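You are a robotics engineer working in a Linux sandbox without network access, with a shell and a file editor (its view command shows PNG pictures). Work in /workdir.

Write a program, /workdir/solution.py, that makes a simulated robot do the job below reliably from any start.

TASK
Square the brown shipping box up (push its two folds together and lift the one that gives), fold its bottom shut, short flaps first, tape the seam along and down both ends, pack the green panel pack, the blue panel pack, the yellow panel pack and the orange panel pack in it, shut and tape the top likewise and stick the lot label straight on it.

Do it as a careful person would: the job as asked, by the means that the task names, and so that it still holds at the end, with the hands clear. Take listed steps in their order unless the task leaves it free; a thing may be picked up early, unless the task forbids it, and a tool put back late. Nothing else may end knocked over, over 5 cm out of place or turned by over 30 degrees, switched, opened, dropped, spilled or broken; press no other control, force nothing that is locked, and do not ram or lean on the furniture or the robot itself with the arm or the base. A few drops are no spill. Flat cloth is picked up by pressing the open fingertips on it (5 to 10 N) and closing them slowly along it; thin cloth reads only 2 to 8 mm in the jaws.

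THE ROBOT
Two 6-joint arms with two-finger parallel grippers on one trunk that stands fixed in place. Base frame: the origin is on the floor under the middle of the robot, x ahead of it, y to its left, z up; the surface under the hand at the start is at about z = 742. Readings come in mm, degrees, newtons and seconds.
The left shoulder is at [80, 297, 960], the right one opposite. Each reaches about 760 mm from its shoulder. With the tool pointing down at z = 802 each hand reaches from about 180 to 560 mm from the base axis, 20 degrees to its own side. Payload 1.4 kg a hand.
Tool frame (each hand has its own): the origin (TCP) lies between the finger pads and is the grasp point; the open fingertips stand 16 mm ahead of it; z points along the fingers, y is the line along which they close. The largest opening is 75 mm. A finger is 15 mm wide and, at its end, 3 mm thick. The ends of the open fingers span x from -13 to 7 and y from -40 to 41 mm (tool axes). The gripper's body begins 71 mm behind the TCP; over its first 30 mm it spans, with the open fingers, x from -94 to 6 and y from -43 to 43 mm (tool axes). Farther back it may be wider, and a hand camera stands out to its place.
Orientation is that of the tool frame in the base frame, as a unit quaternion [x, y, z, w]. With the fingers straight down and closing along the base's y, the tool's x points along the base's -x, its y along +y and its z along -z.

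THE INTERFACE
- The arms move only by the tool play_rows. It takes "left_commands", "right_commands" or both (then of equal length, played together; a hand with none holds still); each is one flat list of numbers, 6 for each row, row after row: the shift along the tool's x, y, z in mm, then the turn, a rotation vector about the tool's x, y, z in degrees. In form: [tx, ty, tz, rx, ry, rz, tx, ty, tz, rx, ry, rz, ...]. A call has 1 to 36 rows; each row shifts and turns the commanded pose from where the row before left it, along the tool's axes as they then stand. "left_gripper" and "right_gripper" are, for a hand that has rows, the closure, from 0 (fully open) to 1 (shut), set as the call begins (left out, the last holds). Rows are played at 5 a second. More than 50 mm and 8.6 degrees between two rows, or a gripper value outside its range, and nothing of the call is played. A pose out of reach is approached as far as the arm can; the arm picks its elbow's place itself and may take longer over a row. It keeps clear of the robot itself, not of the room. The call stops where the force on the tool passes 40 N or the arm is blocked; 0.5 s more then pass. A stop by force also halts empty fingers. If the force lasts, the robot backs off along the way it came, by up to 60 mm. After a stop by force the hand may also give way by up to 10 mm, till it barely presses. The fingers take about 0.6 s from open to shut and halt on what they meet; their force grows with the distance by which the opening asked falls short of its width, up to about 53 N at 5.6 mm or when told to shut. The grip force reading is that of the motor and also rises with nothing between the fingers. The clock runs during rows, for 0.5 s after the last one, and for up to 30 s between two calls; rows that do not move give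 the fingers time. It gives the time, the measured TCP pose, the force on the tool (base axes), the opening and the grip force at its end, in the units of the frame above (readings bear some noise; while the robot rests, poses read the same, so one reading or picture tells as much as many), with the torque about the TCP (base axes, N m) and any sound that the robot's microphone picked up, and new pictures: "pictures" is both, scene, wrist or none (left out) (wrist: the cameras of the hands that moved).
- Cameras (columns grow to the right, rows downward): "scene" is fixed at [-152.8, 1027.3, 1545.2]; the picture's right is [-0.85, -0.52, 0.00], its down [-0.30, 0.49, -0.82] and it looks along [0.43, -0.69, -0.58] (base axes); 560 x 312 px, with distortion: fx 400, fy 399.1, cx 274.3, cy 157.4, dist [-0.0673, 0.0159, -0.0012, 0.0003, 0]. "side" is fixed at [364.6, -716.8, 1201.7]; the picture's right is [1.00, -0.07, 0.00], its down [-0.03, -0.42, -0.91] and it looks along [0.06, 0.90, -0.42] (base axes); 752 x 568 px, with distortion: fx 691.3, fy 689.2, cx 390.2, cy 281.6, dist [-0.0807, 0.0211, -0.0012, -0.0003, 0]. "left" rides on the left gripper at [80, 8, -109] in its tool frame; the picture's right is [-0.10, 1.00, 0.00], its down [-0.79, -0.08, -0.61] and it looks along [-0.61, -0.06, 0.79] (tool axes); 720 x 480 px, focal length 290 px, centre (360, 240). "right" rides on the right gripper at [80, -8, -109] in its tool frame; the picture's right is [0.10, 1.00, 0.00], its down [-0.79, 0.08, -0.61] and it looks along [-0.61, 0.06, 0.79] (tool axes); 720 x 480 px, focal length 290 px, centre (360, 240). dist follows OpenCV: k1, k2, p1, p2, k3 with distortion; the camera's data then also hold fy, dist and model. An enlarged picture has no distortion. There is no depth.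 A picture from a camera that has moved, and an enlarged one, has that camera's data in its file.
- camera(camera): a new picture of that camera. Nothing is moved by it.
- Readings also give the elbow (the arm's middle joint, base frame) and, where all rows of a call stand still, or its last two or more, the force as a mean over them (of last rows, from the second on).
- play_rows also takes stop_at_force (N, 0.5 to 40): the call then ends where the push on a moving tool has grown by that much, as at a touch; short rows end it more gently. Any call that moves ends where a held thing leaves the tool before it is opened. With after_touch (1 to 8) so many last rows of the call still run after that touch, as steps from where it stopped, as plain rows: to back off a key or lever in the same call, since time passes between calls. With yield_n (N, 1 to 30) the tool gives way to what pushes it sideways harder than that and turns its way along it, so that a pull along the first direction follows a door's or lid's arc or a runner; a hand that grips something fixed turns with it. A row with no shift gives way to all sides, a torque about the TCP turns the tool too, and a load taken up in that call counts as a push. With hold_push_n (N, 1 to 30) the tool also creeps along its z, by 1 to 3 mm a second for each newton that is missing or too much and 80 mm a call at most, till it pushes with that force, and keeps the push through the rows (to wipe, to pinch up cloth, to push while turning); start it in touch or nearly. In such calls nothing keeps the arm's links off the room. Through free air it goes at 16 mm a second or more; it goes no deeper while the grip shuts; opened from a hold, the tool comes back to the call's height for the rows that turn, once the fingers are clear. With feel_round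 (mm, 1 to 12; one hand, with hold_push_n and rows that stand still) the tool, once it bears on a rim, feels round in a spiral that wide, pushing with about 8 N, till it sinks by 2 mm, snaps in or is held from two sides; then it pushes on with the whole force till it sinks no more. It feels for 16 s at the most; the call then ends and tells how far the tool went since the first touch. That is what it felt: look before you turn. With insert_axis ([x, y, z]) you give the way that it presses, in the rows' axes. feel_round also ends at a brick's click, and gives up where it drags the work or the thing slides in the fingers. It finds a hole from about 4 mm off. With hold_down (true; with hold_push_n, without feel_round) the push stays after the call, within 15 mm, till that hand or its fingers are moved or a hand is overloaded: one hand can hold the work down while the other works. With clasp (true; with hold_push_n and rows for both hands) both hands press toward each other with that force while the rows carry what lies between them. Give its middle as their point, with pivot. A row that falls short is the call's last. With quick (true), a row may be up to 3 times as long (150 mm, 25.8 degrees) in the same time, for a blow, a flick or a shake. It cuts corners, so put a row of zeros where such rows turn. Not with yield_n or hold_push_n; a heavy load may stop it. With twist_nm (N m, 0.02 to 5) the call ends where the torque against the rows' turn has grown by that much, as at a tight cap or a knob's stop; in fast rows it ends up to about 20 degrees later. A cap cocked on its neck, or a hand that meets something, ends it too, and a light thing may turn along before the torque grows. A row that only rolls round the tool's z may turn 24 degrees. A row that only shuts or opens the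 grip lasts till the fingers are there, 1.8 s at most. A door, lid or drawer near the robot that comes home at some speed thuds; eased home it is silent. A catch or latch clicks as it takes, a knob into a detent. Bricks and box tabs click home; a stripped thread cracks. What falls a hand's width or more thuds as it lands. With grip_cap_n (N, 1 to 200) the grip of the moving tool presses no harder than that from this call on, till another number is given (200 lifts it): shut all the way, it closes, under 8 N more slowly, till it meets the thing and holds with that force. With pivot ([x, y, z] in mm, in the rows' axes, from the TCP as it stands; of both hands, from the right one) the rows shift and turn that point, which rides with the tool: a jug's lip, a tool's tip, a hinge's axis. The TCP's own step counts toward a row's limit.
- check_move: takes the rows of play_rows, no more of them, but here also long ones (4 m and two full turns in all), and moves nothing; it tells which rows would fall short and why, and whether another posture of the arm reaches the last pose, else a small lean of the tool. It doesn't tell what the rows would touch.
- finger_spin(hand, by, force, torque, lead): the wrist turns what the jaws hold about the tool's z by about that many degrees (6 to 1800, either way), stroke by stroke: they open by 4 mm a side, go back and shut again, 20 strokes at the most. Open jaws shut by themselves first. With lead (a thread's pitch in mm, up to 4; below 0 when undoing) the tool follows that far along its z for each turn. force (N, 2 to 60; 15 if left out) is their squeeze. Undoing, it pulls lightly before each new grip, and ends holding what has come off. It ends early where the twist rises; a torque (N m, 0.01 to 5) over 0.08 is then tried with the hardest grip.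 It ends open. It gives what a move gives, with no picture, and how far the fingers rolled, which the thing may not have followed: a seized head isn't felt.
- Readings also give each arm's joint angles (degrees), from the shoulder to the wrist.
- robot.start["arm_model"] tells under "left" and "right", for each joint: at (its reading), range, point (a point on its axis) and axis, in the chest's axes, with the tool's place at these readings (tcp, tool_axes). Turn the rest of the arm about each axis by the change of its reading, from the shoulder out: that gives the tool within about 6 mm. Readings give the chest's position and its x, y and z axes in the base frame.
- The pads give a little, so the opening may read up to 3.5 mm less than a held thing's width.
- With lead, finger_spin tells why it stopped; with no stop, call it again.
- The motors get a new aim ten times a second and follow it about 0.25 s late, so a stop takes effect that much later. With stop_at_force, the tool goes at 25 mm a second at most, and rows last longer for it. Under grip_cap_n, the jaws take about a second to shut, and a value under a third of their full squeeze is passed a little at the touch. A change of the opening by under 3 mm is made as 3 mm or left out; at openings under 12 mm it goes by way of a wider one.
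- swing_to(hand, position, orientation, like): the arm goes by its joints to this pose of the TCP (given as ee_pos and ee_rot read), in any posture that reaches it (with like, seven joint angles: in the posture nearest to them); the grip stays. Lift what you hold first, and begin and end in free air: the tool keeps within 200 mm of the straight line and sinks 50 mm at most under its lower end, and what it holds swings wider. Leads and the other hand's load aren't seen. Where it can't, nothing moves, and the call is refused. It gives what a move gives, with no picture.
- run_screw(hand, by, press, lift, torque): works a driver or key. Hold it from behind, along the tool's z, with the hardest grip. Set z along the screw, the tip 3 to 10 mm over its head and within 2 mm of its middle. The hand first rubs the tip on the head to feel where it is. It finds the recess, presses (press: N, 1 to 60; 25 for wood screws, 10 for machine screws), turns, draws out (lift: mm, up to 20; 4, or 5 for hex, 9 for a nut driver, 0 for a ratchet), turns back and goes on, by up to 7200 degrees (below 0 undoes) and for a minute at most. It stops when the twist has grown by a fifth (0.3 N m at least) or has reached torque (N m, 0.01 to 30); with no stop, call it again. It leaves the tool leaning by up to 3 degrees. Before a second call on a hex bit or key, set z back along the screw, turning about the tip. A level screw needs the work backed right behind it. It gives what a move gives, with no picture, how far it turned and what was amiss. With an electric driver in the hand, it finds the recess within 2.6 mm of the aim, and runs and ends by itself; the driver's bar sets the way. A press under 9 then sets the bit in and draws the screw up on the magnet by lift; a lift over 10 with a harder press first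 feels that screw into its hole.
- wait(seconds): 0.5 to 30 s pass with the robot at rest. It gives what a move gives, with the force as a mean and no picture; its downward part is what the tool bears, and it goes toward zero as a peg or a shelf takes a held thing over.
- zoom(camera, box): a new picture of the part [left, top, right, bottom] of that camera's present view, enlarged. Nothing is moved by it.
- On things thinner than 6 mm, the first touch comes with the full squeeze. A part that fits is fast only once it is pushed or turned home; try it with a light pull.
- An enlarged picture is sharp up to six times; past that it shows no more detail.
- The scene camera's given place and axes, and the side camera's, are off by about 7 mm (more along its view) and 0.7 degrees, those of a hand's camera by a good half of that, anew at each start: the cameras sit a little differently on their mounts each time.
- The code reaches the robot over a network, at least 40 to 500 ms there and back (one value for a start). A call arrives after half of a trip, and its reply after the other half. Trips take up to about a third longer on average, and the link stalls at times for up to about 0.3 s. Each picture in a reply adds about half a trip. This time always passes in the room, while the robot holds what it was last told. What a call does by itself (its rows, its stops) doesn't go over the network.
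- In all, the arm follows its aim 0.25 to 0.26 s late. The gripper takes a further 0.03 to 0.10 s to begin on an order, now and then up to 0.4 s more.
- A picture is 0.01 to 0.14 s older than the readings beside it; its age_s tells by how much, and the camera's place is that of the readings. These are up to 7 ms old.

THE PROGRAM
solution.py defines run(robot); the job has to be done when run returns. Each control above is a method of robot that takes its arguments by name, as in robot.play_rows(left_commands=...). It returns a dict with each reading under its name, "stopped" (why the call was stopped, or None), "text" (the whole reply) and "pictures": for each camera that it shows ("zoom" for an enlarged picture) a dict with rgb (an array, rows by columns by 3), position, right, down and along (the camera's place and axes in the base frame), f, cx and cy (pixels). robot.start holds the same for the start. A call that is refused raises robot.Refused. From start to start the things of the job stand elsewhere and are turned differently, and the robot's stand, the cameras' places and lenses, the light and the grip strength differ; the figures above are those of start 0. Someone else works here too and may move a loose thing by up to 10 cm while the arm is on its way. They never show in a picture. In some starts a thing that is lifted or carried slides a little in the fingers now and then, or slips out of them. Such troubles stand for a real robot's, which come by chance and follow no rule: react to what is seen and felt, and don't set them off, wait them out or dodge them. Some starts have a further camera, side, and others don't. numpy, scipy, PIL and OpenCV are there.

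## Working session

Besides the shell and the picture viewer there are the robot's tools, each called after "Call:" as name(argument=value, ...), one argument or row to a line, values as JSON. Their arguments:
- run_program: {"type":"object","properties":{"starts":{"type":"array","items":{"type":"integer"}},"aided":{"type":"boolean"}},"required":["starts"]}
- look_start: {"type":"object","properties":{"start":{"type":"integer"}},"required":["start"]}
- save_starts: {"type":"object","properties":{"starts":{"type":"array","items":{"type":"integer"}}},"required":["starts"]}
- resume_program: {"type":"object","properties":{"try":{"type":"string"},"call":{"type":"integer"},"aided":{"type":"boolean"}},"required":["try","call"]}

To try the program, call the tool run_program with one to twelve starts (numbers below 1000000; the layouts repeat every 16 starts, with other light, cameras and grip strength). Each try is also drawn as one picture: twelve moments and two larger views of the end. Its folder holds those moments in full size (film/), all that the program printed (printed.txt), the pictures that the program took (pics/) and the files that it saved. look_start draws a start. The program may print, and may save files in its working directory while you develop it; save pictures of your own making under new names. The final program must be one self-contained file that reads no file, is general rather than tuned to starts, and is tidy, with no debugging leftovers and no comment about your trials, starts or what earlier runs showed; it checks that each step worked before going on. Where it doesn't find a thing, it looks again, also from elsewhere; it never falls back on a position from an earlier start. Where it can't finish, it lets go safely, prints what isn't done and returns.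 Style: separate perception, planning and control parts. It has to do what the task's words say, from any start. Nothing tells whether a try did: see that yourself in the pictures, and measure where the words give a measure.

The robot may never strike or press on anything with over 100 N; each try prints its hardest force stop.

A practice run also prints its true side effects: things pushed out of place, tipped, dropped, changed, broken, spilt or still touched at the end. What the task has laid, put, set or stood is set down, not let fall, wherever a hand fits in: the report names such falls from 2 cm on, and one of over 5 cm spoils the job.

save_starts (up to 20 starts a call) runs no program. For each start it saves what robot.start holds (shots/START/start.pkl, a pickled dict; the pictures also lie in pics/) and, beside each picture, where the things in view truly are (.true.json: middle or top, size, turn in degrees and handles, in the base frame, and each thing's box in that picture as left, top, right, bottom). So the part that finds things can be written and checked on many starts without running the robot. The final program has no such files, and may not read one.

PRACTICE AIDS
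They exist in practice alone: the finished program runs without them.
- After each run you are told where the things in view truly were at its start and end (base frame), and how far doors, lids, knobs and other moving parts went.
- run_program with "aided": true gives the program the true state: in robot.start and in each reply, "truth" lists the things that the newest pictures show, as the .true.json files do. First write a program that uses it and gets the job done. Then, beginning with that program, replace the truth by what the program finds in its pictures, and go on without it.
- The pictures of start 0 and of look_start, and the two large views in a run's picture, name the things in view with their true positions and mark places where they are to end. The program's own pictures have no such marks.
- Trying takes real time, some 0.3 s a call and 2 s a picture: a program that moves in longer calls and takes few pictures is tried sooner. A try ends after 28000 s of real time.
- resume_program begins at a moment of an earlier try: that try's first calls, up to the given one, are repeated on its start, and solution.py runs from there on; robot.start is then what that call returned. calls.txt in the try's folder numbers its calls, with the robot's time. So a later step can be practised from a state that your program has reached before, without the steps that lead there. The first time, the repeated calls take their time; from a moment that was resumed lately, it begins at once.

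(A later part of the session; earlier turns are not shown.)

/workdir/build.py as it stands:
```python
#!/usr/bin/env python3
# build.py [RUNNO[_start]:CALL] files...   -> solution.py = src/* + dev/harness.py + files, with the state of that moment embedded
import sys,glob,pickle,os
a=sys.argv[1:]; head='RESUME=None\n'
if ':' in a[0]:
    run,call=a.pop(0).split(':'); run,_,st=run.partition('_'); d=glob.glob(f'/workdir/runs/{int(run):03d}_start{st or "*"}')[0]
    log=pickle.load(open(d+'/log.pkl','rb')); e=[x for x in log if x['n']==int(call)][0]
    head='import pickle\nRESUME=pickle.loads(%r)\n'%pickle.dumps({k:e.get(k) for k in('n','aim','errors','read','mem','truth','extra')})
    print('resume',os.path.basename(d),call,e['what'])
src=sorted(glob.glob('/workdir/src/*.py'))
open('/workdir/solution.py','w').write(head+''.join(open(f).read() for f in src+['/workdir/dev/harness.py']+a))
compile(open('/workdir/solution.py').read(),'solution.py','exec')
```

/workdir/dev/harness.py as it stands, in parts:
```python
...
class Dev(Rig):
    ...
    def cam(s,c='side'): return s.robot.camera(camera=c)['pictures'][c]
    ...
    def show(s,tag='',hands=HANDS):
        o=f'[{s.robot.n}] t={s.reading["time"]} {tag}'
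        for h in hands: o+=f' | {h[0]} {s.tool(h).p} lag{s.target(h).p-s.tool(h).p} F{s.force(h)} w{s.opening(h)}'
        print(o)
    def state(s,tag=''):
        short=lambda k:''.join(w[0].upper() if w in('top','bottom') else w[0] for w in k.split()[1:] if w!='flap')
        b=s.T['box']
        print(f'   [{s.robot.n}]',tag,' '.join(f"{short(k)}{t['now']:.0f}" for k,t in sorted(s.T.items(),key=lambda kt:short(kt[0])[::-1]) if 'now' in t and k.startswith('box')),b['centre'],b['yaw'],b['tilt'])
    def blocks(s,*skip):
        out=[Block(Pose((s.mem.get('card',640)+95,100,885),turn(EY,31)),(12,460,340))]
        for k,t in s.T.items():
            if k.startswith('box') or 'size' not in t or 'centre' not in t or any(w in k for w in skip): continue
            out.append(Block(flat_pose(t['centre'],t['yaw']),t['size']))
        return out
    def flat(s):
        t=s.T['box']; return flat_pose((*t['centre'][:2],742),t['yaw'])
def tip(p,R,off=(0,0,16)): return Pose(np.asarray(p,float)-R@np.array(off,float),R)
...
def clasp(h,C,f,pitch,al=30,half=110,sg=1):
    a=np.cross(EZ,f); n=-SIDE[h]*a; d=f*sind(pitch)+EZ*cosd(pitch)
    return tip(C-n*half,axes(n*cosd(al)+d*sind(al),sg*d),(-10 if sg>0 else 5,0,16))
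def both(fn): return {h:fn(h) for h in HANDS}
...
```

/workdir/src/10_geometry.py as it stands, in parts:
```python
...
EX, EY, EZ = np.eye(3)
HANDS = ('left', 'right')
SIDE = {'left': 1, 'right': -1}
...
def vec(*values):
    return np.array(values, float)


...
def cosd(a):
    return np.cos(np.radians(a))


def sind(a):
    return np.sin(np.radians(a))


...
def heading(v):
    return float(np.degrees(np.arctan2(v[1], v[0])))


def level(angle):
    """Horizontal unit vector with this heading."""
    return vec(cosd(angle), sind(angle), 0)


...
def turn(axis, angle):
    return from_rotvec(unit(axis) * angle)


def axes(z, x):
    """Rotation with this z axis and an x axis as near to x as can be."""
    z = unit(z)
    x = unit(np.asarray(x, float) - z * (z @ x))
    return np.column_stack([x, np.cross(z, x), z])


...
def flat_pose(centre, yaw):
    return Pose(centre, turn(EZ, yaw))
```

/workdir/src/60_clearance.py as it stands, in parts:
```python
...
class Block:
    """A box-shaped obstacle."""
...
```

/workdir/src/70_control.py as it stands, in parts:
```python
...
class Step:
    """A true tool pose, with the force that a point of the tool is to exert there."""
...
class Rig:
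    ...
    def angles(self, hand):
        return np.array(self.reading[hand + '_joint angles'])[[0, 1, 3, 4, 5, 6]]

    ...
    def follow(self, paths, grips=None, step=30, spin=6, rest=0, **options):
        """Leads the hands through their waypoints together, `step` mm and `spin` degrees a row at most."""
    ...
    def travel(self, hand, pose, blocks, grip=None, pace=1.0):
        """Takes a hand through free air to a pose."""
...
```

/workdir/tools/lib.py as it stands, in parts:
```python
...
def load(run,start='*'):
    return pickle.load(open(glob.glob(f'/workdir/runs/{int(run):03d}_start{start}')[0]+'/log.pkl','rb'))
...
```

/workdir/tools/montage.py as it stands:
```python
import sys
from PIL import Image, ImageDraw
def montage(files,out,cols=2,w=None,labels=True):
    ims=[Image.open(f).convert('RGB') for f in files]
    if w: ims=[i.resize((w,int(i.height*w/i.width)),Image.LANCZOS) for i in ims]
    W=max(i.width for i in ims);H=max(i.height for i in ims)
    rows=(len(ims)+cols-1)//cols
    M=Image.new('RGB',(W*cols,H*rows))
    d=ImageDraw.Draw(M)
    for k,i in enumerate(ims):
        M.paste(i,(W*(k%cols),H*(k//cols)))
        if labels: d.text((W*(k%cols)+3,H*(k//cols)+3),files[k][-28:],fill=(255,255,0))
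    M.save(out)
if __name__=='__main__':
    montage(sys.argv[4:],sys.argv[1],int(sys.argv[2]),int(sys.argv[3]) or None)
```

```bash
cd /workdir && python3 - <<'E'
import sys; sys.path.insert(0,'tools')
from lib import *
log=load(29)
for e in log:
    if e['what']=='play_rows' and e['n']>=38:
        print(e['n'],e['time'],*[f"{h[0]} {np.array(e[h+'_ee_pos'])} F{np.array(e[h+'_force'])} M{e[h+'_moment']}" for h in HANDS])
print(log[-3]['text'][:1500])
E
```

```text
38 65.0 l [445.1 180.8 826.7] F[-0.8  0.4 -0.2] M[0.0, 0.01, -0.02] r [ 400.3 -103.9  840.9] F[-0.5  0.5 -0.9] M[0.02, 0.01, 0.0]
39 66.5 l [443.7 171.8 826.4] F[ 2.3  0.9 -0.1] M[0.0, 0.06, 0.01] r [400.9 -94.2 841.9] F[-0.8 -1.1  0.3] M[-0.04, 0.01, 0.06]
40 69.8 l [443.8 170.1 827.8] F[ 0.9 12.4  0.1] M[0.25, 0.01, -0.14] r [398.6 -91.5 840.9] F[ -2.2 -11.6  -0.6] M[-0.11, -0.03, 0.0]
41 70.6 l [443.9 169.8 828.5] F[ 1.6 12.3 -1.5] M[0.18, 0.0, -0.1] r [399.2 -91.5 842.4] F[ -2.  -12.3  -0.5] M[-0.08, -0.02, -0.02]
43 71.9 l [444.  170.4 833.8] F[ 3.2 11.7 -1.3] M[0.22, -0.05, -0.1] r [400.1 -91.5 848.9] F[ -0.4 -11.   -1.3] M[-0.15, -0.01, 0.01]
45 73.7 l [444.1 169.8 850. ] F[ 1.5 12.1 -0.9] M[0.21, -0.02, -0.07] r [400.2 -91.3 866.5] F[ -0.1 -12.2  -1.6] M[-0.16, 0.04, 0.07]
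47 75.6 l [443.6 169.6 828.2] F[ 0.1 11.9  0.1] M[0.22, -0.04, -0.11] r [398.4 -91.6 842.3] F[ -1.7 -12.7   1.2] M[-0.12, 0.04, 0.06]
48 77.9 l [445.6 181.6 825.4] F[0.  0.3 0. ] M[-0.02, -0.02, 0.05] r [ 400.7 -102.8  842.7] F[ 1.6 -0.3  0.7] M[-0.01, 0.02, 0.01]
50 79.4 l [454.9 185.9 838. ] F[-2.8  0.   4.6] M[0.44, 0.11, 0.1] r [ 400.1 -110.1  844.2] F[-3.6 -2.2  5.6] M[-0.58, 0.32, -0.25]
51 80.9 l [457.8 180.8 837.2] F[-0.8  2.4  5.2] M[0.77, 0.1, 0.24] r [404.3 -99.6 844.3] F[-2.2 -4.1  3.6] M[-0.72, 0.13, -0.09]
52 83.0 l [454.  171.8 836.9] F[-2.5  5.5  5.7] M[0.97, 0.03, 0.16] r [403.5 -98.2 844.3] F[-3.5 -7.9  6.1] M[-0.8, 0.25, -0.01]
53 83.8 l [453.7 171.8 837. ] F[1.4 3.2 1.5] M[0.34, -0.06, -0.11] r [403.6 -98.2 844.8] F[-1.2 -6.5  2.4] M[-0.32, 0.1, 0.11]
55 85.1 l [452.4 171.7 837.5] F[ 2.6  5.8 -1.4] M[0.16, -0.04, -0.17] r [403.3 -97.8 845.5] F[-0.7 -7.4  0.4] M[-0.15, 0.02, 0.17]
57 86.9 l [450.6 172.  850.1] F[ 0.8  5.1 -1.8] M[0.11, -0.03, -0.11] r [402.3 -97.1 859.3] F[-0.7 -5.1 -1.2] M[-0.08, 0.02, 0.11]
59 88.8 l [452.8 172.5 836.6] F[0.4 5.  2.4] M[0.18, 0.03, -0.18] r [402.8 -97.1 844.9] F[ -4.5 -10.2   7.4] M[-1.3, 0.45, -0.23]
60 90.7 l [454.3 181.4 839.5] F[-2.4 -3.5  4.8] M[0.08, -0.01, 0.0] r [ 400.7 -102.6  844.2] F[-1.3  1.9  3. ] M[-0.17, 0.03, -0.04]
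time: 88.8
left_ee_pos: [452.8, 172.5, 836.6]
left_ee_rot: [-0.387, 0.675, -0.586, -0.226]
left_force: [0.4, 5.0, 2.4]
left_moment: [0.18, 0.03, -0.18]
left_width: 74.8
left_grasp_force: 0.0
left_joint angles: [-6.4, 54.3, 0.0, 103.2, 12.2, 12.4, 61.5]
left_elbow: [293.0, 326.0, 1114.0]
right_ee_pos: [402.8, -97.1, 844.9]
right_ee_rot: [0.392, 0.666, 0.622, -0.129]
right_force: [-4.5, -10.2, 7.4]
right_moment: [-1.3, 0.45, -0.23]
right_width: 74.5
right_grasp_force: 0.0
right_joint angles: [5.8, 50.0, 0.0, 136.5, -71.2, 26.9, 109.3]
right_elbow: [281.0, -277.0, 1129.8]
left joints allow a turn about the tool's z of: [190.0, -50.0]
right joints allow a turn about the tool's z of: [10.0, -230.0]
chest position: [-0.3, -0.2, 959.9]
chest axes: [[1.0, 0.0, 0.0002], [0.0, 1.0, 0.0001], [-0.0002, -0.0001, 1.0]]
```

```bash
cd /workdir && cat > dev/e14.py <<'E'
def main(g):
    def cl(h,C,f,p,half,F,al,sg):
        n=-SIDE[h]*np.cross(EZ,f); return Step(clasp(h,C,f,p,al,half,sg),n*F,(5 if sg<0 else -10,0,16))
    sg=-1
    B=g.flat(); u,v=B.R[:,0],B.R[:,1]; C=B.p+EZ*77
    tube=Block(flat_pose(C,heading(u)),(245,255,158))
    for h in HANDS: g.travel(h,cl(h,C+EZ*30,v,135,140,0,25,sg).pose,g.blocks()+[tube],grip=0)
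    for al,z,p,F,grip in ((20,105,135,6,0),(17,110,135,6,0),(20,80,135,6,0),(20,105,135,6,1),(30,105,135,22,1),(30,105,135,22,0)):
        B=g.flat(); u,v=B.R[:,0],B.R[:,1]; C=B.p+EZ*z
        go=lambda d,half,F=0,**k: g.follow(both(lambda h:[cl(h,C+d,v,p,half,F,al,sg)]),**k)
        go(0*v,125,step=8,grips=both(lambda h:grip)); go(0*v,113,step=4); go(0*v,113,F,step=4,rest=2)
        go(EZ*25,113,F,step=5); g.cam(); g.state(f'{al,z,p,F,grip}')
        g.show(); go(-EZ*8*(z>90),113,F,step=6); g.show(); go(0*v,125,step=6); g.cam()
E
./build.py 11:23 dev/e14.py; tools/dry.py 128 | grep -E 'UNR|EXC|dry'
```

```text
resume 011_start0 23 camera
dry time 119
```

Call:
resume_program(
  try="011_start0",
  call=23,
  aided=true,
)

```text
start 0: the program ran to its end; ended at 124 s after 50 calls; force stops 0; side effects: lot label feed is still touched; picture: runs/031_start0/film.png
truly, at the start (base frame, mm): brown shipping box middle [430.0, 105.0, 744.0], turned -94.0 degrees; green panel pack middle [298.0, 418.0, 760.0], turned -43.0 degrees; brown shipping box inside top [385.0, 108.0, 820.0], turned -94.0 degrees; blue panel pack middle [335.0, 299.0, 760.0], turned 27.0 degrees; yellow panel pack middle [322.0, -218.0, 761.0], turned -16.0 degrees; orange panel pack middle [494.0, -202.0, 760.0], turned 10.0 degrees; lot label middle [397.0, 425.0, 815.0], turned -84.0 degrees; brown shipping box back bottom flap middle [330.0, -38.0, 753.0], turned to 0.0 degrees (shut 90.0, open 0.0); brown shipping box right bottom flap middle [331.0, -73.0, 746.0], turned to -0.0 degrees (shut 90.0, open 0.0); brown shipping box back wall middle [418.0, -45.0, 753.0], turned to 178.0 degrees (shut 90.0, open 0.0); brown shipping box right wall middle [415.0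, -80.0, 746.0], turned to 2.0 degrees (shut 90.0, open 0.0); brown shipping box front bottom flap middle [341.0, 112.0, 744.0], turned to 0.0 degrees (shut 90.0, open 0.0); brown shipping box left bottom flap middle [348.0, 147.0, 750.0], turned to 0.0 degrees (shut 90.0, open 0.0); brown shipping box left wall middle [433.0, 140.0, 750.0], turned to 2.0 degrees (shut 90.0, open 0.0); brown shipping box back top flap middle [507.0, -52.0, 753.0], turned to 0.0 degrees (shut 90.0, open 0.0); label feeder middle [434.0, 429.0, 777.0], turned -84.0 degrees
truly, at the end (base frame, mm): brown shipping box middle [443.0, 219.0, 744.0], turned -89.0 degrees; green panel pack middle [296.0, 423.0, 760.0], turned -43.0 degrees; brown shipping box inside top [398.0, 218.0, 821.0], turned -89.0 degrees; blue panel pack middle [308.0, 352.0, 760.0], turned 21.0 degrees; yellow panel pack middle [322.0, -218.0, 761.0], turned -16.0 degrees; orange panel pack middle [494.0, -202.0, 760.0], turned 10.0 degrees; lot label middle [397.0, 425.0, 815.0], turned -84.0 degrees; brown shipping box left wall middle [442.0, 271.0, 794.0], turned to 38.4 degrees (shut 90.0, open 0.0); brown shipping box right wall middle [446.0, 49.0, 791.0], turned to 38.4 degrees (shut 90.0, open 0.0); brown shipping box left top flap middle [526.0, 273.0, 794.0], turned to -0.1 degrees (shut 90.0, open 0.0); brown shipping box right bottom flap middle [361.0, 47.0, 791.0], turned to -0.1 degrees (shut 90.0, open 0.0); brown shipping box left bottom flap middle [357.0, 269.0, 793.0], turned to 1.3 degrees (shut 90.0, open 0.0); brown shipping box back wall middle [445.0, 101.0, 841.0], turned to 141.6 degrees (shut 90.0, open 0.0); brown shipping box back bottom flap middle [356.0, 100.0, 841.0], turned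 to 0.0 degrees (shut 90.0, open 0.0); brown shipping box right top flap middle [531.0, 51.0, 791.0], turned to -0.0 degrees (shut 90.0, open 0.0); brown shipping box front top flap middle [531.0, 221.0, 744.0], turned to 0.4 degrees (shut 90.0, open 0.0)
truly, parts that move: brown shipping box back bottom flap turns from 90 (shut) to 0 (open) degrees: 0 at the start, 0 to 0 on the way, 0 at the end; brown shipping box right bottom flap turns from 90 (shut) to 0 (open) degrees: -0 at the start, -0.1 to -0 on the way, -0.1 at the end; brown shipping box back wall turns from 90 (shut) to 0 (open) degrees: 178 at the start, 88.2 to 178 on the way, 141.6 at the end; brown shipping box right wall turns from 90 (shut) to 0 (open) degrees: 2 at the start, 2 to 91.8 on the way, 38.4 at the end; brown shipping box front bottom flap turns from 90 (shut) to 0 (open) degrees: 0 at the start, -0.1 to 0.9 on the way, -0.1 at the end; brown shipping box left bottom flap turns from 90 (shut) to 0 (open) degrees: 0 at the start, -0.6 to 2.1 on the way, 1.3 at the end; brown shipping box left wall turns from 90 (shut) to 0 (open) degrees: 2 at the start, 2 to 91.8 on the way, 38.4 at the end; brown shipping box back top flap turns from 90 (shut) to 0 (open) degrees: 0 at the start, 0 to 0 on the way, 0 at the end
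   [30] (20, 105, 135, 6, 0) bB0 fB0 lB-0 rB0 bT0 fT0 lT-0 rT0 bw89 lw91 rw91 [426.0, 38.0, 764.0] -95.0 1
[30] t=58.4  | l [435.9 166.1 866.3] lag[0.8 0.2 6.3] F[ 0.1  5.1 -1.3] w75.0 | r [412.8 -91.7 867.8] lag[ 1.4 -0.5  4.7] F[ 1.2 -4.6 -2.9] w74.8
[31] t=60.6  | l [437.3 166.4 845.2] lag[-0.6 -0.1 -5.6] F[-0.8  5.4  2. ] w75.0 | r [411.5 -90.9 847.8] lag[ 2.6 -1.3 -8.3] F[-1.  -6.6  5.1] w74.6
   [38] (17, 110, 135, 6, 0) bB0 fB0 lB-0 rB0 bT0 fT0 lT-0 rT0 bw90 lw90 rw90 [426.0, 39.0, 764.0] -95.0 1
[38] t=68.9  | l [438.4 164.9 870.5] lag[2.2 1.1 6.5] F[ 3.   7.3 -2.4] w75.0 | r [412.1 -92.1 871.8] lag[ 1.4 -0.   5.1] F[ 0.9 -3.7 -3.2] w74.8
[39] t=70.9  | l [440.5 165.4 848.4] lag[ 0.2  0.7 -4.4] F[-1.4  4.3  2.3] w75.0 | r [411.1 -91.7 851.5] lag[ 2.4 -0.4 -7.6] F[-1.2 -6.1  1.7] w74.8
   [46] (20, 80, 135, 6, 0) bB0 fB0 lB-0 rB0 bT0 fT0 lT-0 rT0 bw91 lw89 rw89 [424.0, 39.0, 756.0] -95.0 1
[46] t=80.2  | l [434.7 165.8 841.9] lag[2.1 2.5 5.7] F[-0.5  3.5 -0.5] w75.0 | r [415.6 -92.  843.3] lag[-1.4  1.8  4.3] F[ 0.2 -7.  -1. ] w74.8
[47] t=82.1  | l [435.4 166.4 830. ] lag[ 1.3  1.9 -7.4] F[-1.3  3.2  3. ] w74.8 | r [414. -92. 831.] lag[ 0.1  1.8 -8.5] F[ -6.9 -10.9   9.7] w74.5
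   [54] (20, 105, 135, 6, 1) bB0 fB0 lB-0 rB0 bT0 fT1 lT-0 rT0 bw92 lw88 rw88 [425.0, 43.0, 766.0] -95.0 1
[54] t=90.6  | l [434.2 167.7 868.5] lag[1.6 0.6 4. ] F[ 0.3  3.6 -0.6] w0.0 | r [414.3 -90.  867.7] lag[-1.1 -0.2  4.9] F[ 1.5 -4.3 -2.2] w0.0
[55] t=92.7  | l [434.9 167.5 846.4] lag[ 0.9  0.8 -6.8] F[-0.3  4.8  2. ] w0.0 | r [413.  -90.3 845.5] lag[ 0.2  0.1 -6. ] F[-2.4 -7.   3.1] w0.0
   [62] (30, 105, 135, 22, 1) bB0 fB0 lB-0 rB0 bT0 fT1 lT-0 rT0 bw144 lw36 rw36 [411.0, 66.0, 808.0] -94.0 35
[62] t=103.0  | l [400.5 130.1 881.1] lag[33.2 44.  -6.5] F[ 1.9  2.8 -1.5] w0.0 | r [385.5 -49.2 889.8] lag[ 25.7 -34.5 -15.2] F[ 0.2 -0.4 -0.8] w0.0
[63] t=105.1  | l [401.3 128.8 857.2] lag[ 32.4  45.3 -15.6] F[-0.2  1.   0. ] w0.0 | r [384.4 -49.7 858.1] lag[ 26.7 -33.9 -16.5] F[-0.6 -2.1  0.5] w0.0
   [70] (30, 105, 135, 22, 0) bB0 fB0 lB2 rB-0 bT0 fT1 lT-0 rT-0 bw134 lw46 rw46 [462.0, 181.0, 757.0] -93.0 8
[70] t=118.6  | l [444.9 236.3 874. ] lag[ 3.8 15.8  0.6] F[ 0.6 15.3 -1.2] w75.0 | r [427.3  -1.7 875.2] lag[-1.1 -3.9 -0.6] F[  0.2 -17.   -0.2] w75.0
[71] t=120.7  | l [428.3 208.2 850.8] lag[20.4 43.9 -9.2] F[-0.6  5.   4.3] w74.8 | r [433.6  17.4 890.8] lag[ -7.4 -23.  -49.2] F[ 1.3 -9.6  2.9] w75.0
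```

```bash
cd /workdir
cat > dev/e15.py <<'E'
def cl(h,C,f,pitch,half,F,al,phi=0):
    """phi: direction of the lean in the tool frame, 0 = +x corner touches"""
    n=-SIDE[h]*np.cross(EZ,f); d=f*sind(pitch)+EZ*cosd(pitch)
    R=axes(n*cosd(al)+d*sind(al),-d)@turn(EZ,phi*SIDE[h])
    at=vec(5*cosd(phi)-2.5*(1-cosd(phi))*(cosd(phi)<0),0,16)
    return Step(tip(C-n*half,R,at),n*F,at)
def main(g):
    B=g.flat(); u,v=B.R[:,0],B.R[:,1]; C=B.p+EZ*77
    tube=Block(flat_pose(C,heading(u)),(245,255,158))
    for h in HANDS: g.travel(h,cl(h,C+EZ*30,v,150,140,0,35).pose,g.blocks()+[tube],grip=0)
    C=C+EZ*20
    g.follow(both(lambda h:[cl(h,C,v,150,x,F,35) for x,F in((125,0),(113,0),(113,3))]),step=5)
    C=vec(C[0]-4,10,C[2]); v=level(1.5)
    g.follow(both(lambda h:[cl(h,C,v,150,113,3,35)]),step=6,spin=2)
    g.follow(both(lambda h:[cl(h,C,v,150,130,0,35)]),step=6); g.cam(); g.state('aligned')
    for phi in (0,-45,-90,-135,-180):
        B=g.flat(); u,v=B.R[:,0],B.R[:,1]; C=B.p+EZ*98-v*22
        go=lambda d,half,F=0,**k: g.follow(both(lambda h:[cl(h,C+d,v,170,half,F,12,phi)]),**k)
        go(0*v,127,step=8,grips=both(lambda h:1)); go(0*v,113,step=4); go(0*v,113,6,step=4,rest=2)
        go(EZ*40,113,6,step=8); g.cam(); g.state(f'{phi}'); print(g.angles('left'),g.angles('right'))
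        g.robot.wait(seconds=2); g.cam(); g.state(f'{phi}')
        go(0*v,113,6,step=6); go(0*v,127,step=6); g.cam()
E
./build.py 11:23 dev/e15.py; tools/dry.py 128 | grep -E 'UNR|EXC|dry|^\[ *-?[0-9]+\.'
```

```text
resume 011_start0 23 camera
  UNREACH right 5 6 [ 381.9 -109.3  851.7] [  3.6  47.8 136.5 -50.6  14.3 126.4] -8.4
  UNREACH right 3 4 [382.6 -95.3 852. ] [  6.2  49.  136.8 -57.9  16.1 132.4] -14.4
  UNREACH right 3 6 [380.2 -87.8 853.1] [  7.5  48.9 136.5 -58.2  16.4 132.4] -14.4
  UNREACH right 5 6 [379.9 -87.8 892.8] [  7.5  38.7 138.9 -50.3  16.4 132.4] -14.4
[-5.3 59.7 85.  78.6 13.8 44.8] [  7.5  38.7 138.9 -50.3  16.4 132.4]
  UNREACH right 6 7 [380.2 -87.8 853.1] [  7.5  48.9 136.5 -58.2  16.4 132.4] -14.4
  UNREACH right 0 5 [380.5 -92.2 852.8] [  6.7  48.7 136.6 -56.8  16.  131.3] -13.3
  UNREACH right 7 8 [ 378.6 -107.7  854.1] [  5.5  45.3 146.  -62.   15.6 175.8] -57.8
  UNREACH right 2 4 [379.1 -97.1 854.3] [   7.6   46.5  146.   -67.3   17.2 -179.8] -61.8
  UNREACH right 3 6 [374.  -85.6 858.4] [   9.6   46.8  145.6  -69.3   16.8 -178.7] -60.7
EXC AssertionError(('row too long', array([-43.5,  42.2,   1.9,   0.3,  -0.5,  89.7]))) ['follow:693', 'play:794', 'play:658', 'f:771', 'play_rows:27']
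dry time 73
```

```bash
cd /workdir && sed -i "s/for phi in (0,-45,-90,-135,-180):/if g.T['box']['yaw']==-95: g.T['box']=dict(g.T['box'],centre=[422,10,744],yaw=-88.5)\n    for phi in (0,45,90,135,180):/" dev/e15.py && ./build.py 11:23 dev/e15.py; tools/dry.py 128 | grep -E 'UNR|EXC|dry|^\[ *-?[0-9]+\.'
```

```text
resume 011_start0 23 camera
[ -1.5  43.8 115.1  21.   10.7  88.5] [  1.9  40.7 120.4   8.2  10.3  89.9]
[ -1.   44.  107.2  25.9  10.1  46.5] [  2.5  40.7 112.6  13.4   9.8  47.8]
[  0.1  38.6 107.1  26.4   9.2   6.5] [  3.6  35.2 112.4  14.1   8.9   7.8]
[  0.9  31.3 114.2  22.6   8.5 -34.7] [  4.5  27.8 119.2  10.5   8.3 -33.2]
[  1.3  26.2 122.   18.2   8.2 -78.1] [  5.   22.7 126.8   6.1   8.  -76.4]
dry time 113
```

Call:
resume_program(
  try="011_start0",
  call=23,
  aided=true,
)

```text
start 0: the program ran to its end; ended at 129 s after 56 calls; force stops 0; side effects: none; picture: runs/032_start0/film.png
truly, at the start (base frame, mm): brown shipping box middle [430.0, 105.0, 744.0], turned -94.0 degrees; green panel pack middle [298.0, 418.0, 760.0], turned -43.0 degrees; brown shipping box inside top [385.0, 108.0, 820.0], turned -94.0 degrees; blue panel pack middle [335.0, 299.0, 760.0], turned 27.0 degrees; yellow panel pack middle [322.0, -218.0, 761.0], turned -16.0 degrees; orange panel pack middle [494.0, -202.0, 760.0], turned 10.0 degrees; lot label middle [397.0, 425.0, 815.0], turned -84.0 degrees; brown shipping box back bottom flap middle [330.0, -38.0, 753.0], turned to 0.0 degrees (shut 90.0, open 0.0); brown shipping box right bottom flap middle [331.0, -73.0, 746.0], turned to -0.0 degrees (shut 90.0, open 0.0); brown shipping box back wall middle [418.0, -45.0, 753.0], turned to 178.0 degrees (shut 90.0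, open 0.0); brown shipping box right wall middle [415.0, -80.0, 746.0], turned to 2.0 degrees (shut 90.0, open 0.0); brown shipping box front bottom flap middle [341.0, 112.0, 744.0], turned to 0.0 degrees (shut 90.0, open 0.0); brown shipping box left bottom flap middle [348.0, 147.0, 750.0], turned to 0.0 degrees (shut 90.0, open 0.0); brown shipping box left wall middle [433.0, 140.0, 750.0], turned to 2.0 degrees (shut 90.0, open 0.0); brown shipping box back top flap middle [507.0, -52.0, 753.0], turned to 0.0 degrees (shut 90.0, open 0.0); label feeder middle [434.0, 429.0, 777.0], turned -84.0 degrees
truly, at the end (base frame, mm): brown shipping box middle [420.0, 42.0, 744.0], turned -90.0 degrees; green panel pack middle [298.0, 418.0, 760.0], turned -43.0 degrees; blue panel pack middle [333.0, 311.0, 760.0], turned 29.0 degrees; yellow panel pack middle [322.0, -218.0, 761.0], turned -16.0 degrees; orange panel pack middle [517.0, -206.0, 760.0], turned 10.0 degrees; lot label middle [397.0, 425.0, 815.0], turned -84.0 degrees; brown shipping box right wall middle [420.0, -81.0, 820.0], turned to 81.4 degrees (shut 90.0, open 0.0); brown shipping box left wall middle [419.0, 142.0, 820.0], turned to 81.4 degrees (shut 90.0, open 0.0); brown shipping box left bottom flap middle [334.0, 142.0, 820.0], turned to -0.0 degrees (shut 90.0, open 0.0); brown shipping box right bottom flap middle [335.0, -82.0, 819.0], turned to 0.0 degrees (shut 90.0, open 0.0); brown shipping box right top flap middle [505.0, -81.0, 819.0], turned to 0.0 degrees (shut 90.0, open 0.0); brown shipping box left top flap middle [504.0, 143.0, 820.0], turned to -0.0 degrees (shut 90.0, open 0.0); brown shipping box back wall middle [420.0, 19.0, 896.0], turned to 98.6 degrees (shut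 90.0, open 0.0); brown shipping box back bottom flap middle [331.0, 19.0, 896.0], turned to 0.0 degrees (shut 90.0, open 0.0); brown shipping box front bottom flap middle [331.0, 41.0, 744.0], turned to 0.0 degrees (shut 90.0, open 0.0); brown shipping box back top flap middle [509.0, 20.0, 896.0], turned to 0.0 degrees (shut 90.0, open 0.0)
truly, parts that move: brown shipping box back bottom flap turns from 90 (shut) to 0 (open) degrees: 0 at the start, 0 to 0 on the way, 0 at the end; brown shipping box right bottom flap turns from 90 (shut) to 0 (open) degrees: -0 at the start, -0 to -0 on the way, 0 at the end; brown shipping box back wall turns from 90 (shut) to 0 (open) degrees: 178 at the start, 75.6 to 178 on the way, 98.6 at the end; brown shipping box right wall turns from 90 (shut) to 0 (open) degrees: 2 at the start, 2 to 104.4 on the way, 81.4 at the end; brown shipping box front bottom flap turns from 90 (shut) to 0 (open) degrees: 0 at the start, 0 to 0 on the way, 0 at the end; brown shipping box left bottom flap turns from 90 (shut) to 0 (open) degrees: 0 at the start, 0 to 0 on the way, -0 at the end; brown shipping box left wall turns from 90 (shut) to 0 (open) degrees: 2 at the start, 2 to 104.4 on the way, 81.4 at the end; brown shipping box back top flap turns from 90 (shut) to 0 (open) degrees: 0 at the start, 0 to 0 on the way, 0 at the end
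   [29] aligned bB0 fB0 lB-0 rB0 bT0 fT0 lT-0 rT0 bw94 lw86 rw86 [428.0, 18.0, 744.0] -86.0 0
   [34] 0 bB0 fB0 lB-0 rB0 bT0 fT0 lT-0 rT0 bw76 lw104 rw104 [411.0, 0.0, 770.0] -89.0 10
[ -3.6  42.3 120.3   9.3  10.6  96.6] [  2.   44.3 113.6  16.4   9.3  85. ]
   [36] 0 bB0 fB0 lB-0 rB0 bT0 fT0 lT-0 rT0 bw76 lw104 rw104 [411.0, 0.0, 770.0] -89.0 10
   [44] 45 bB0 fB0 lB-0 rB0 bT0 fT0 lT-0 rT0 bw92 lw88 rw88 [409.0, 3.0, 779.0] -86.0 10
[ -0.7  41.8 115.2   3.7  11.1  62.9] [ -0.6  44.8 105.2  28.8   9.6  35.2]
   [46] 45 bB0 fB0 lB-0 rB0 bT0 fT0 lT-0 rT0 bw92 lw88 rw88 [408.0, 3.0, 779.0] -86.0 10
   [54] 90 bB0 fB0 lB-0 rB0 bT0 fT0 lT-0 rT0 bw92 lw88 rw88 [422.0, 10.0, 782.0] -87.0 1
[ -0.7  36.6 113.5  11.5  11.1  17.4] [  1.6  38.6 106.4  26.    9.9  -1.5]
   [56] 90 bB0 fB0 lB-0 rB0 bT0 fT0 lT-0 rT0 bw92 lw88 rw88 [422.0, 10.0, 782.0] -87.0 1
   [64] 135 bB0 fB0 lB-0 rB0 bT0 fT0 lT-0 rT0 bw100 lw80 rw80 [417.0, 25.0, 778.0] -88.0 3
[ -0.3  29.5 119.6  12.3  11.  -26.9] [  3.4  29.8 116.5  15.3  10.1 -37. ]
   [66] 135 bB0 fB0 lB-0 rB0 bT0 fT0 lT-0 rT0 bw100 lw80 rw80 [417.0, 25.0, 778.0] -88.0 3
   [74] 180 bB0 fB0 lB-0 rB0 bT0 fT0 lT-0 rT0 bw98 lw82 rw82 [394.0, 41.0, 778.0] -89.0 16
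[ -2.7  27.3 120.4  28.4   9.9 -87.3] [  6.8  22.9 130.   -7.1  12.  -65.5]
   [76] 180 bB0 fB0 lB-0 rB0 bT0 fT0 lT-0 rT0 bw98 lw82 rw82 [394.0, 41.0, 778.0] -89.0 16
```

```bash
cd /workdir && ls runs/*/pics/*zoom*.png | awk -F/ '{print $2}' | sort | uniq -c; ls view; ls runs/028*/pics/*.png runs/026*/pics/*.png | head -50
```

```text
      9 002_start0
      3 004_start0
      4 005_start0
      2 025_start0
      8 026_start0
      6 027_start0
      8 028_start0
kin_007_start0.pkl
kin_007_start5.pkl
m.png
m2.png
sfm_007_start0.pkl
sfm_007_start5.pkl
runs/026_start0/pics/045_zoom.png
runs/026_start0/pics/052_side.png
runs/026_start0/pics/054_zoom.png
runs/026_start0/pics/056_zoom.png
runs/026_start0/pics/059_zoom.png
runs/026_start0/pics/061_zoom.png
runs/026_start0/pics/064_zoom.png
runs/026_start0/pics/066_zoom.png
runs/026_start0/pics/069_zoom.png
runs/028_start0/pics/059_side.png
runs/028_start0/pics/060_zoom.png
runs/028_start0/pics/063_zoom.png
runs/028_start0/pics/068_zoom.png
runs/028_start0/pics/071_zoom.png
runs/028_start0/pics/076_zoom.png
runs/028_start0/pics/079_zoom.png
runs/028_start0/pics/084_zoom.png
runs/028_start0/pics/087_zoom.png
```

```bash
cd /workdir && python3 tools/montage.py view/m.png 3 560 runs/025_start0/pics/*zoom.png runs/026_start0/pics/045_zoom.png runs/026_start0/pics/054_zoom.png runs/026_start0/pics/056_zoom.png runs/028_start0/pics/060_zoom.png runs/002_start0/pics/*zoom.png
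```

```text
(no output)
```

View /workdir/view/m.png

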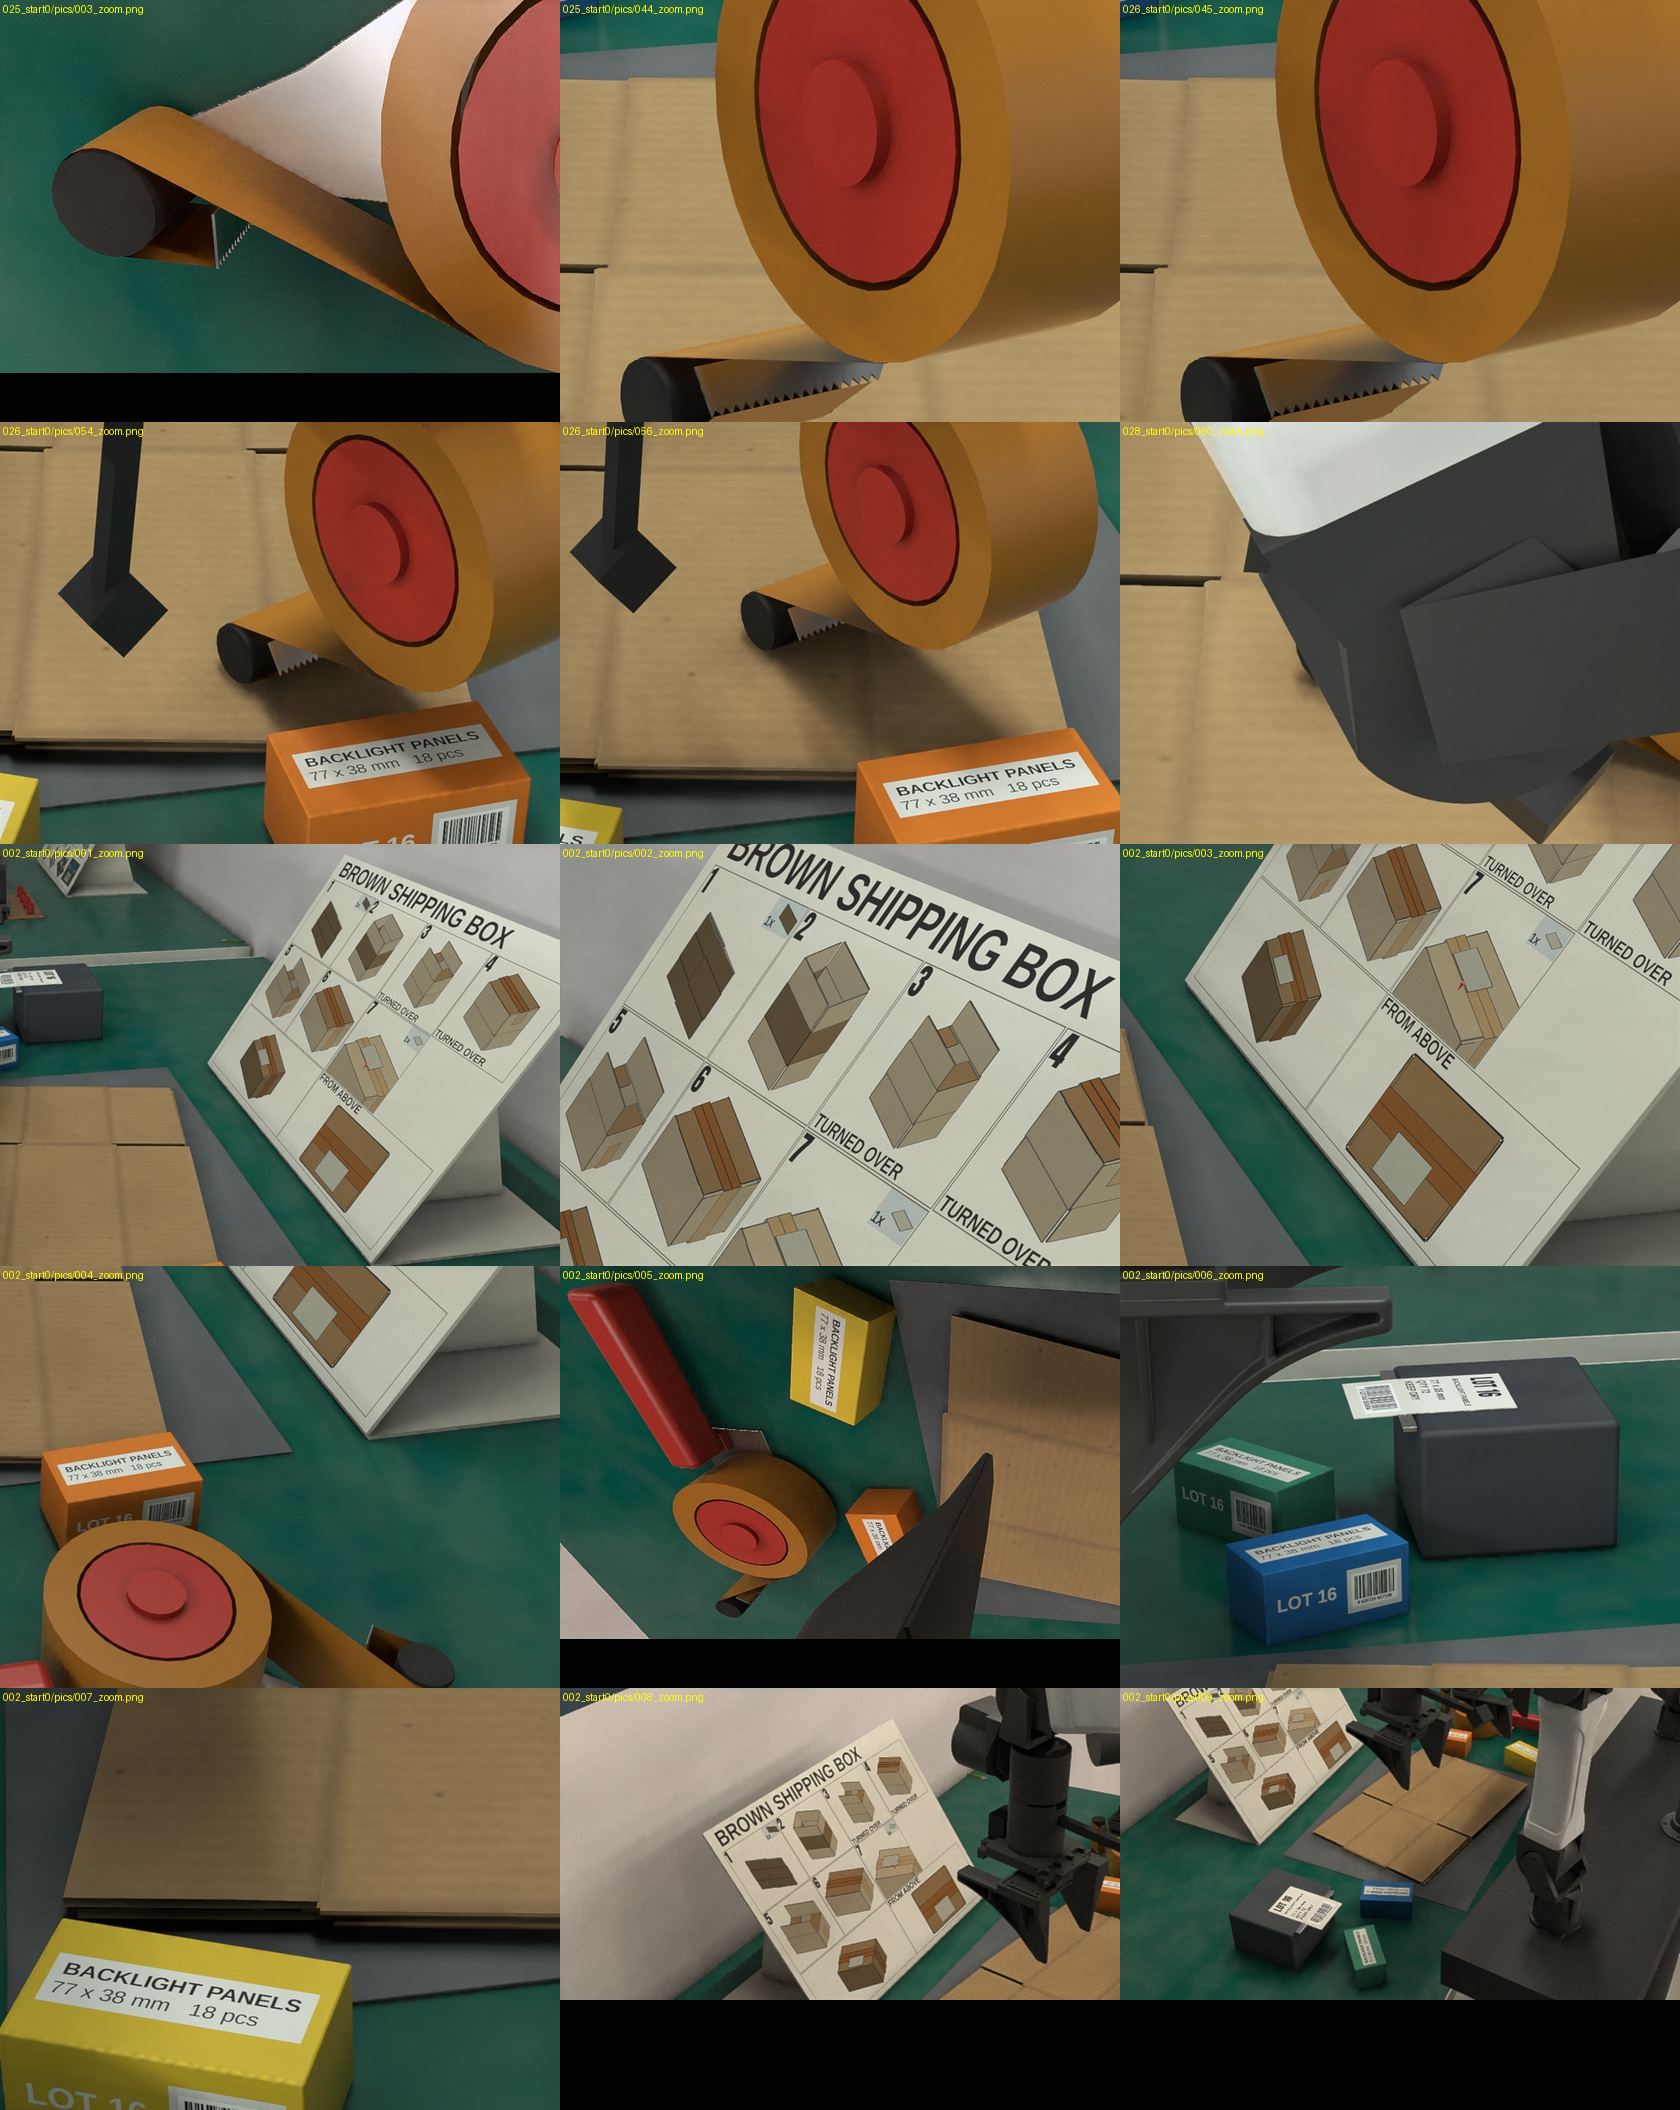

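```bash
cd /workdir && cat >> dev/harness.py <<'E'
def cl(h,C,f,pitch,half,F,al,sg=1):
    n=-SIDE[h]*np.cross(EZ,f); d=f*sind(pitch)+EZ*cosd(pitch); at=vec(-8 if sg>0 else 5,0,16)
    return Step(tip(C-n*half,axes(n*cosd(al)+d*sind(al),sg*d),at),n*F,at)
E
cat > dev/e16.py <<'E'
def main(g):
    B=g.flat(); u,v=B.R[:,0],B.R[:,1]; C=B.p+EZ*77
    tube=Block(flat_pose(C,heading(u)),(245,255,158))
    for h in HANDS: g.travel(h,cl(h,C+EZ*30,v,135,140,0,35).pose,g.blocks()+[tube],grip=0)
    C=C+EZ*18
    g.follow(both(lambda h:[cl(h,C,v,135,x,F,35) for x,F in((125,0),(113,0),(113,3))]),step=5)
    C=vec(C[0],0,C[2]); v=level(0)
    g.follow(both(lambda h:[cl(h,C,v,135,113,3,35)]),step=6,spin=2); g.cam(); g.state('aligned')
    g.follow(both(lambda h:[cl(h,C,v,135,118,0,35),cl(h,C,v,135,118,0,14),cl(h,C,v,135,113,0,14),cl(h,C,v,135,113,6,14)]),step=6,spin=4,rest=2); g.cam(); g.state('clasped'); g.show()
    def at(th,lift,half=113,F=6):
        c=vec(C[0]+(400-C[0])*th/90,0,742+125.5*sind(th)+78*cosd(th)+lift)+17*(EZ*cosd(th)+v*sind(th))
        return both(lambda h:cl(h,c,v,135+th,half,F,14))
    path=[at(0,15)]+[at(t,15) for t in range(5,91,5)]
    g.follow(both(lambda h:[p[h] for p in path[:10]]),step=12); g.cam(); g.state('45'); g.show()
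    g.follow(both(lambda h:[p[h] for p in path[10:]]),step=12); g.cam(); g.state('90'); g.show()
    g.follow(both(lambda h:[at(90,0)[h]]),step=4); g.cam(); g.state('down'); g.show()
    g.follow(both(lambda h:[at(90,0,113,0)[h],at(90,0,135,0)[h]]),step=6); g.cam(); g.state('free')
    print(g.T['box'],g.T.get('box inside'))
E
./build.py 11:23 dev/e16.py; tools/dry.py 128 | grep -E 'UNR|EXC|dry|^\[ *-?[0-9]+\.'
```

```text
resume 011_start0 23 camera
  UNREACH left 8 9 [426.9 122.4 900.6] [  3.   59.2  67.6  97.3   8.3 -80.3] -9.3
  UNREACH left 0 4 [426.9 122.5 896.8] [  3.   59.6  67.7  96.8   8.3 -80.3] -8.8
  UNREACH left 6 7 [426.7 158.3 880.7] [ -1.5  63.7  64.2 104.9  13.3 -89.1] -16.9
  UNREACH right 6 7 [ 412.  -155.   869.2] [ -1.3  56.1  78.4  89.9  12.6 -89.7] -1.9
dry time 72
```

```bash
cd /workdir && sed -i 's/,v,135/,v,112/g' dev/e16.py && ./build.py 11:23 dev/e16.py; tools/dry.py 128 | grep -E 'UNR|EXC|dry|^\[ *-?[0-9]+\.'
```

```text
resume 011_start0 23 camera
  UNREACH right 23 24 [ 398.9 -119.8  866.6] [ 20.   36.4 163.6 -99.1  57.5 -76.8] -11.1
  UNREACH right 3 10 [ 400.3 -104.7  854.9] [  23.4   41.2  161.2 -101.9   60.8  -75.8] -13.9
  UNREACH right 0 7 [397.9 -87.3 859.8] [  24.8   40.8  159.7 -101.    58.3  -75.8] -13.0
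  UNREACH right 0 16 [ 408.4 -125.9  856.1] [ 13.3  39.3 159.4 -95.6  43.9 -80.9] -7.6
dry time 74
```

```bash
cd /workdir && sed -i -E 's/,v,112,([^()]*),35\)/,v,140,\1,35)/g' dev/e16.py && grep -c 140 dev/e16.py; ./build.py 11:23 dev/e16.py; tools/dry.py 128 | grep -E 'UNR|EXC|dry|^\[ *-?[0-9]+\.'
```

```text
4
resume 011_start0 23 camera
  UNREACH right 16 19 [ 404.7 -119.9  851.4] [  4.4  45.2 147.7 -88.7  12.3 -83.3] -0.7
dry time 72
```

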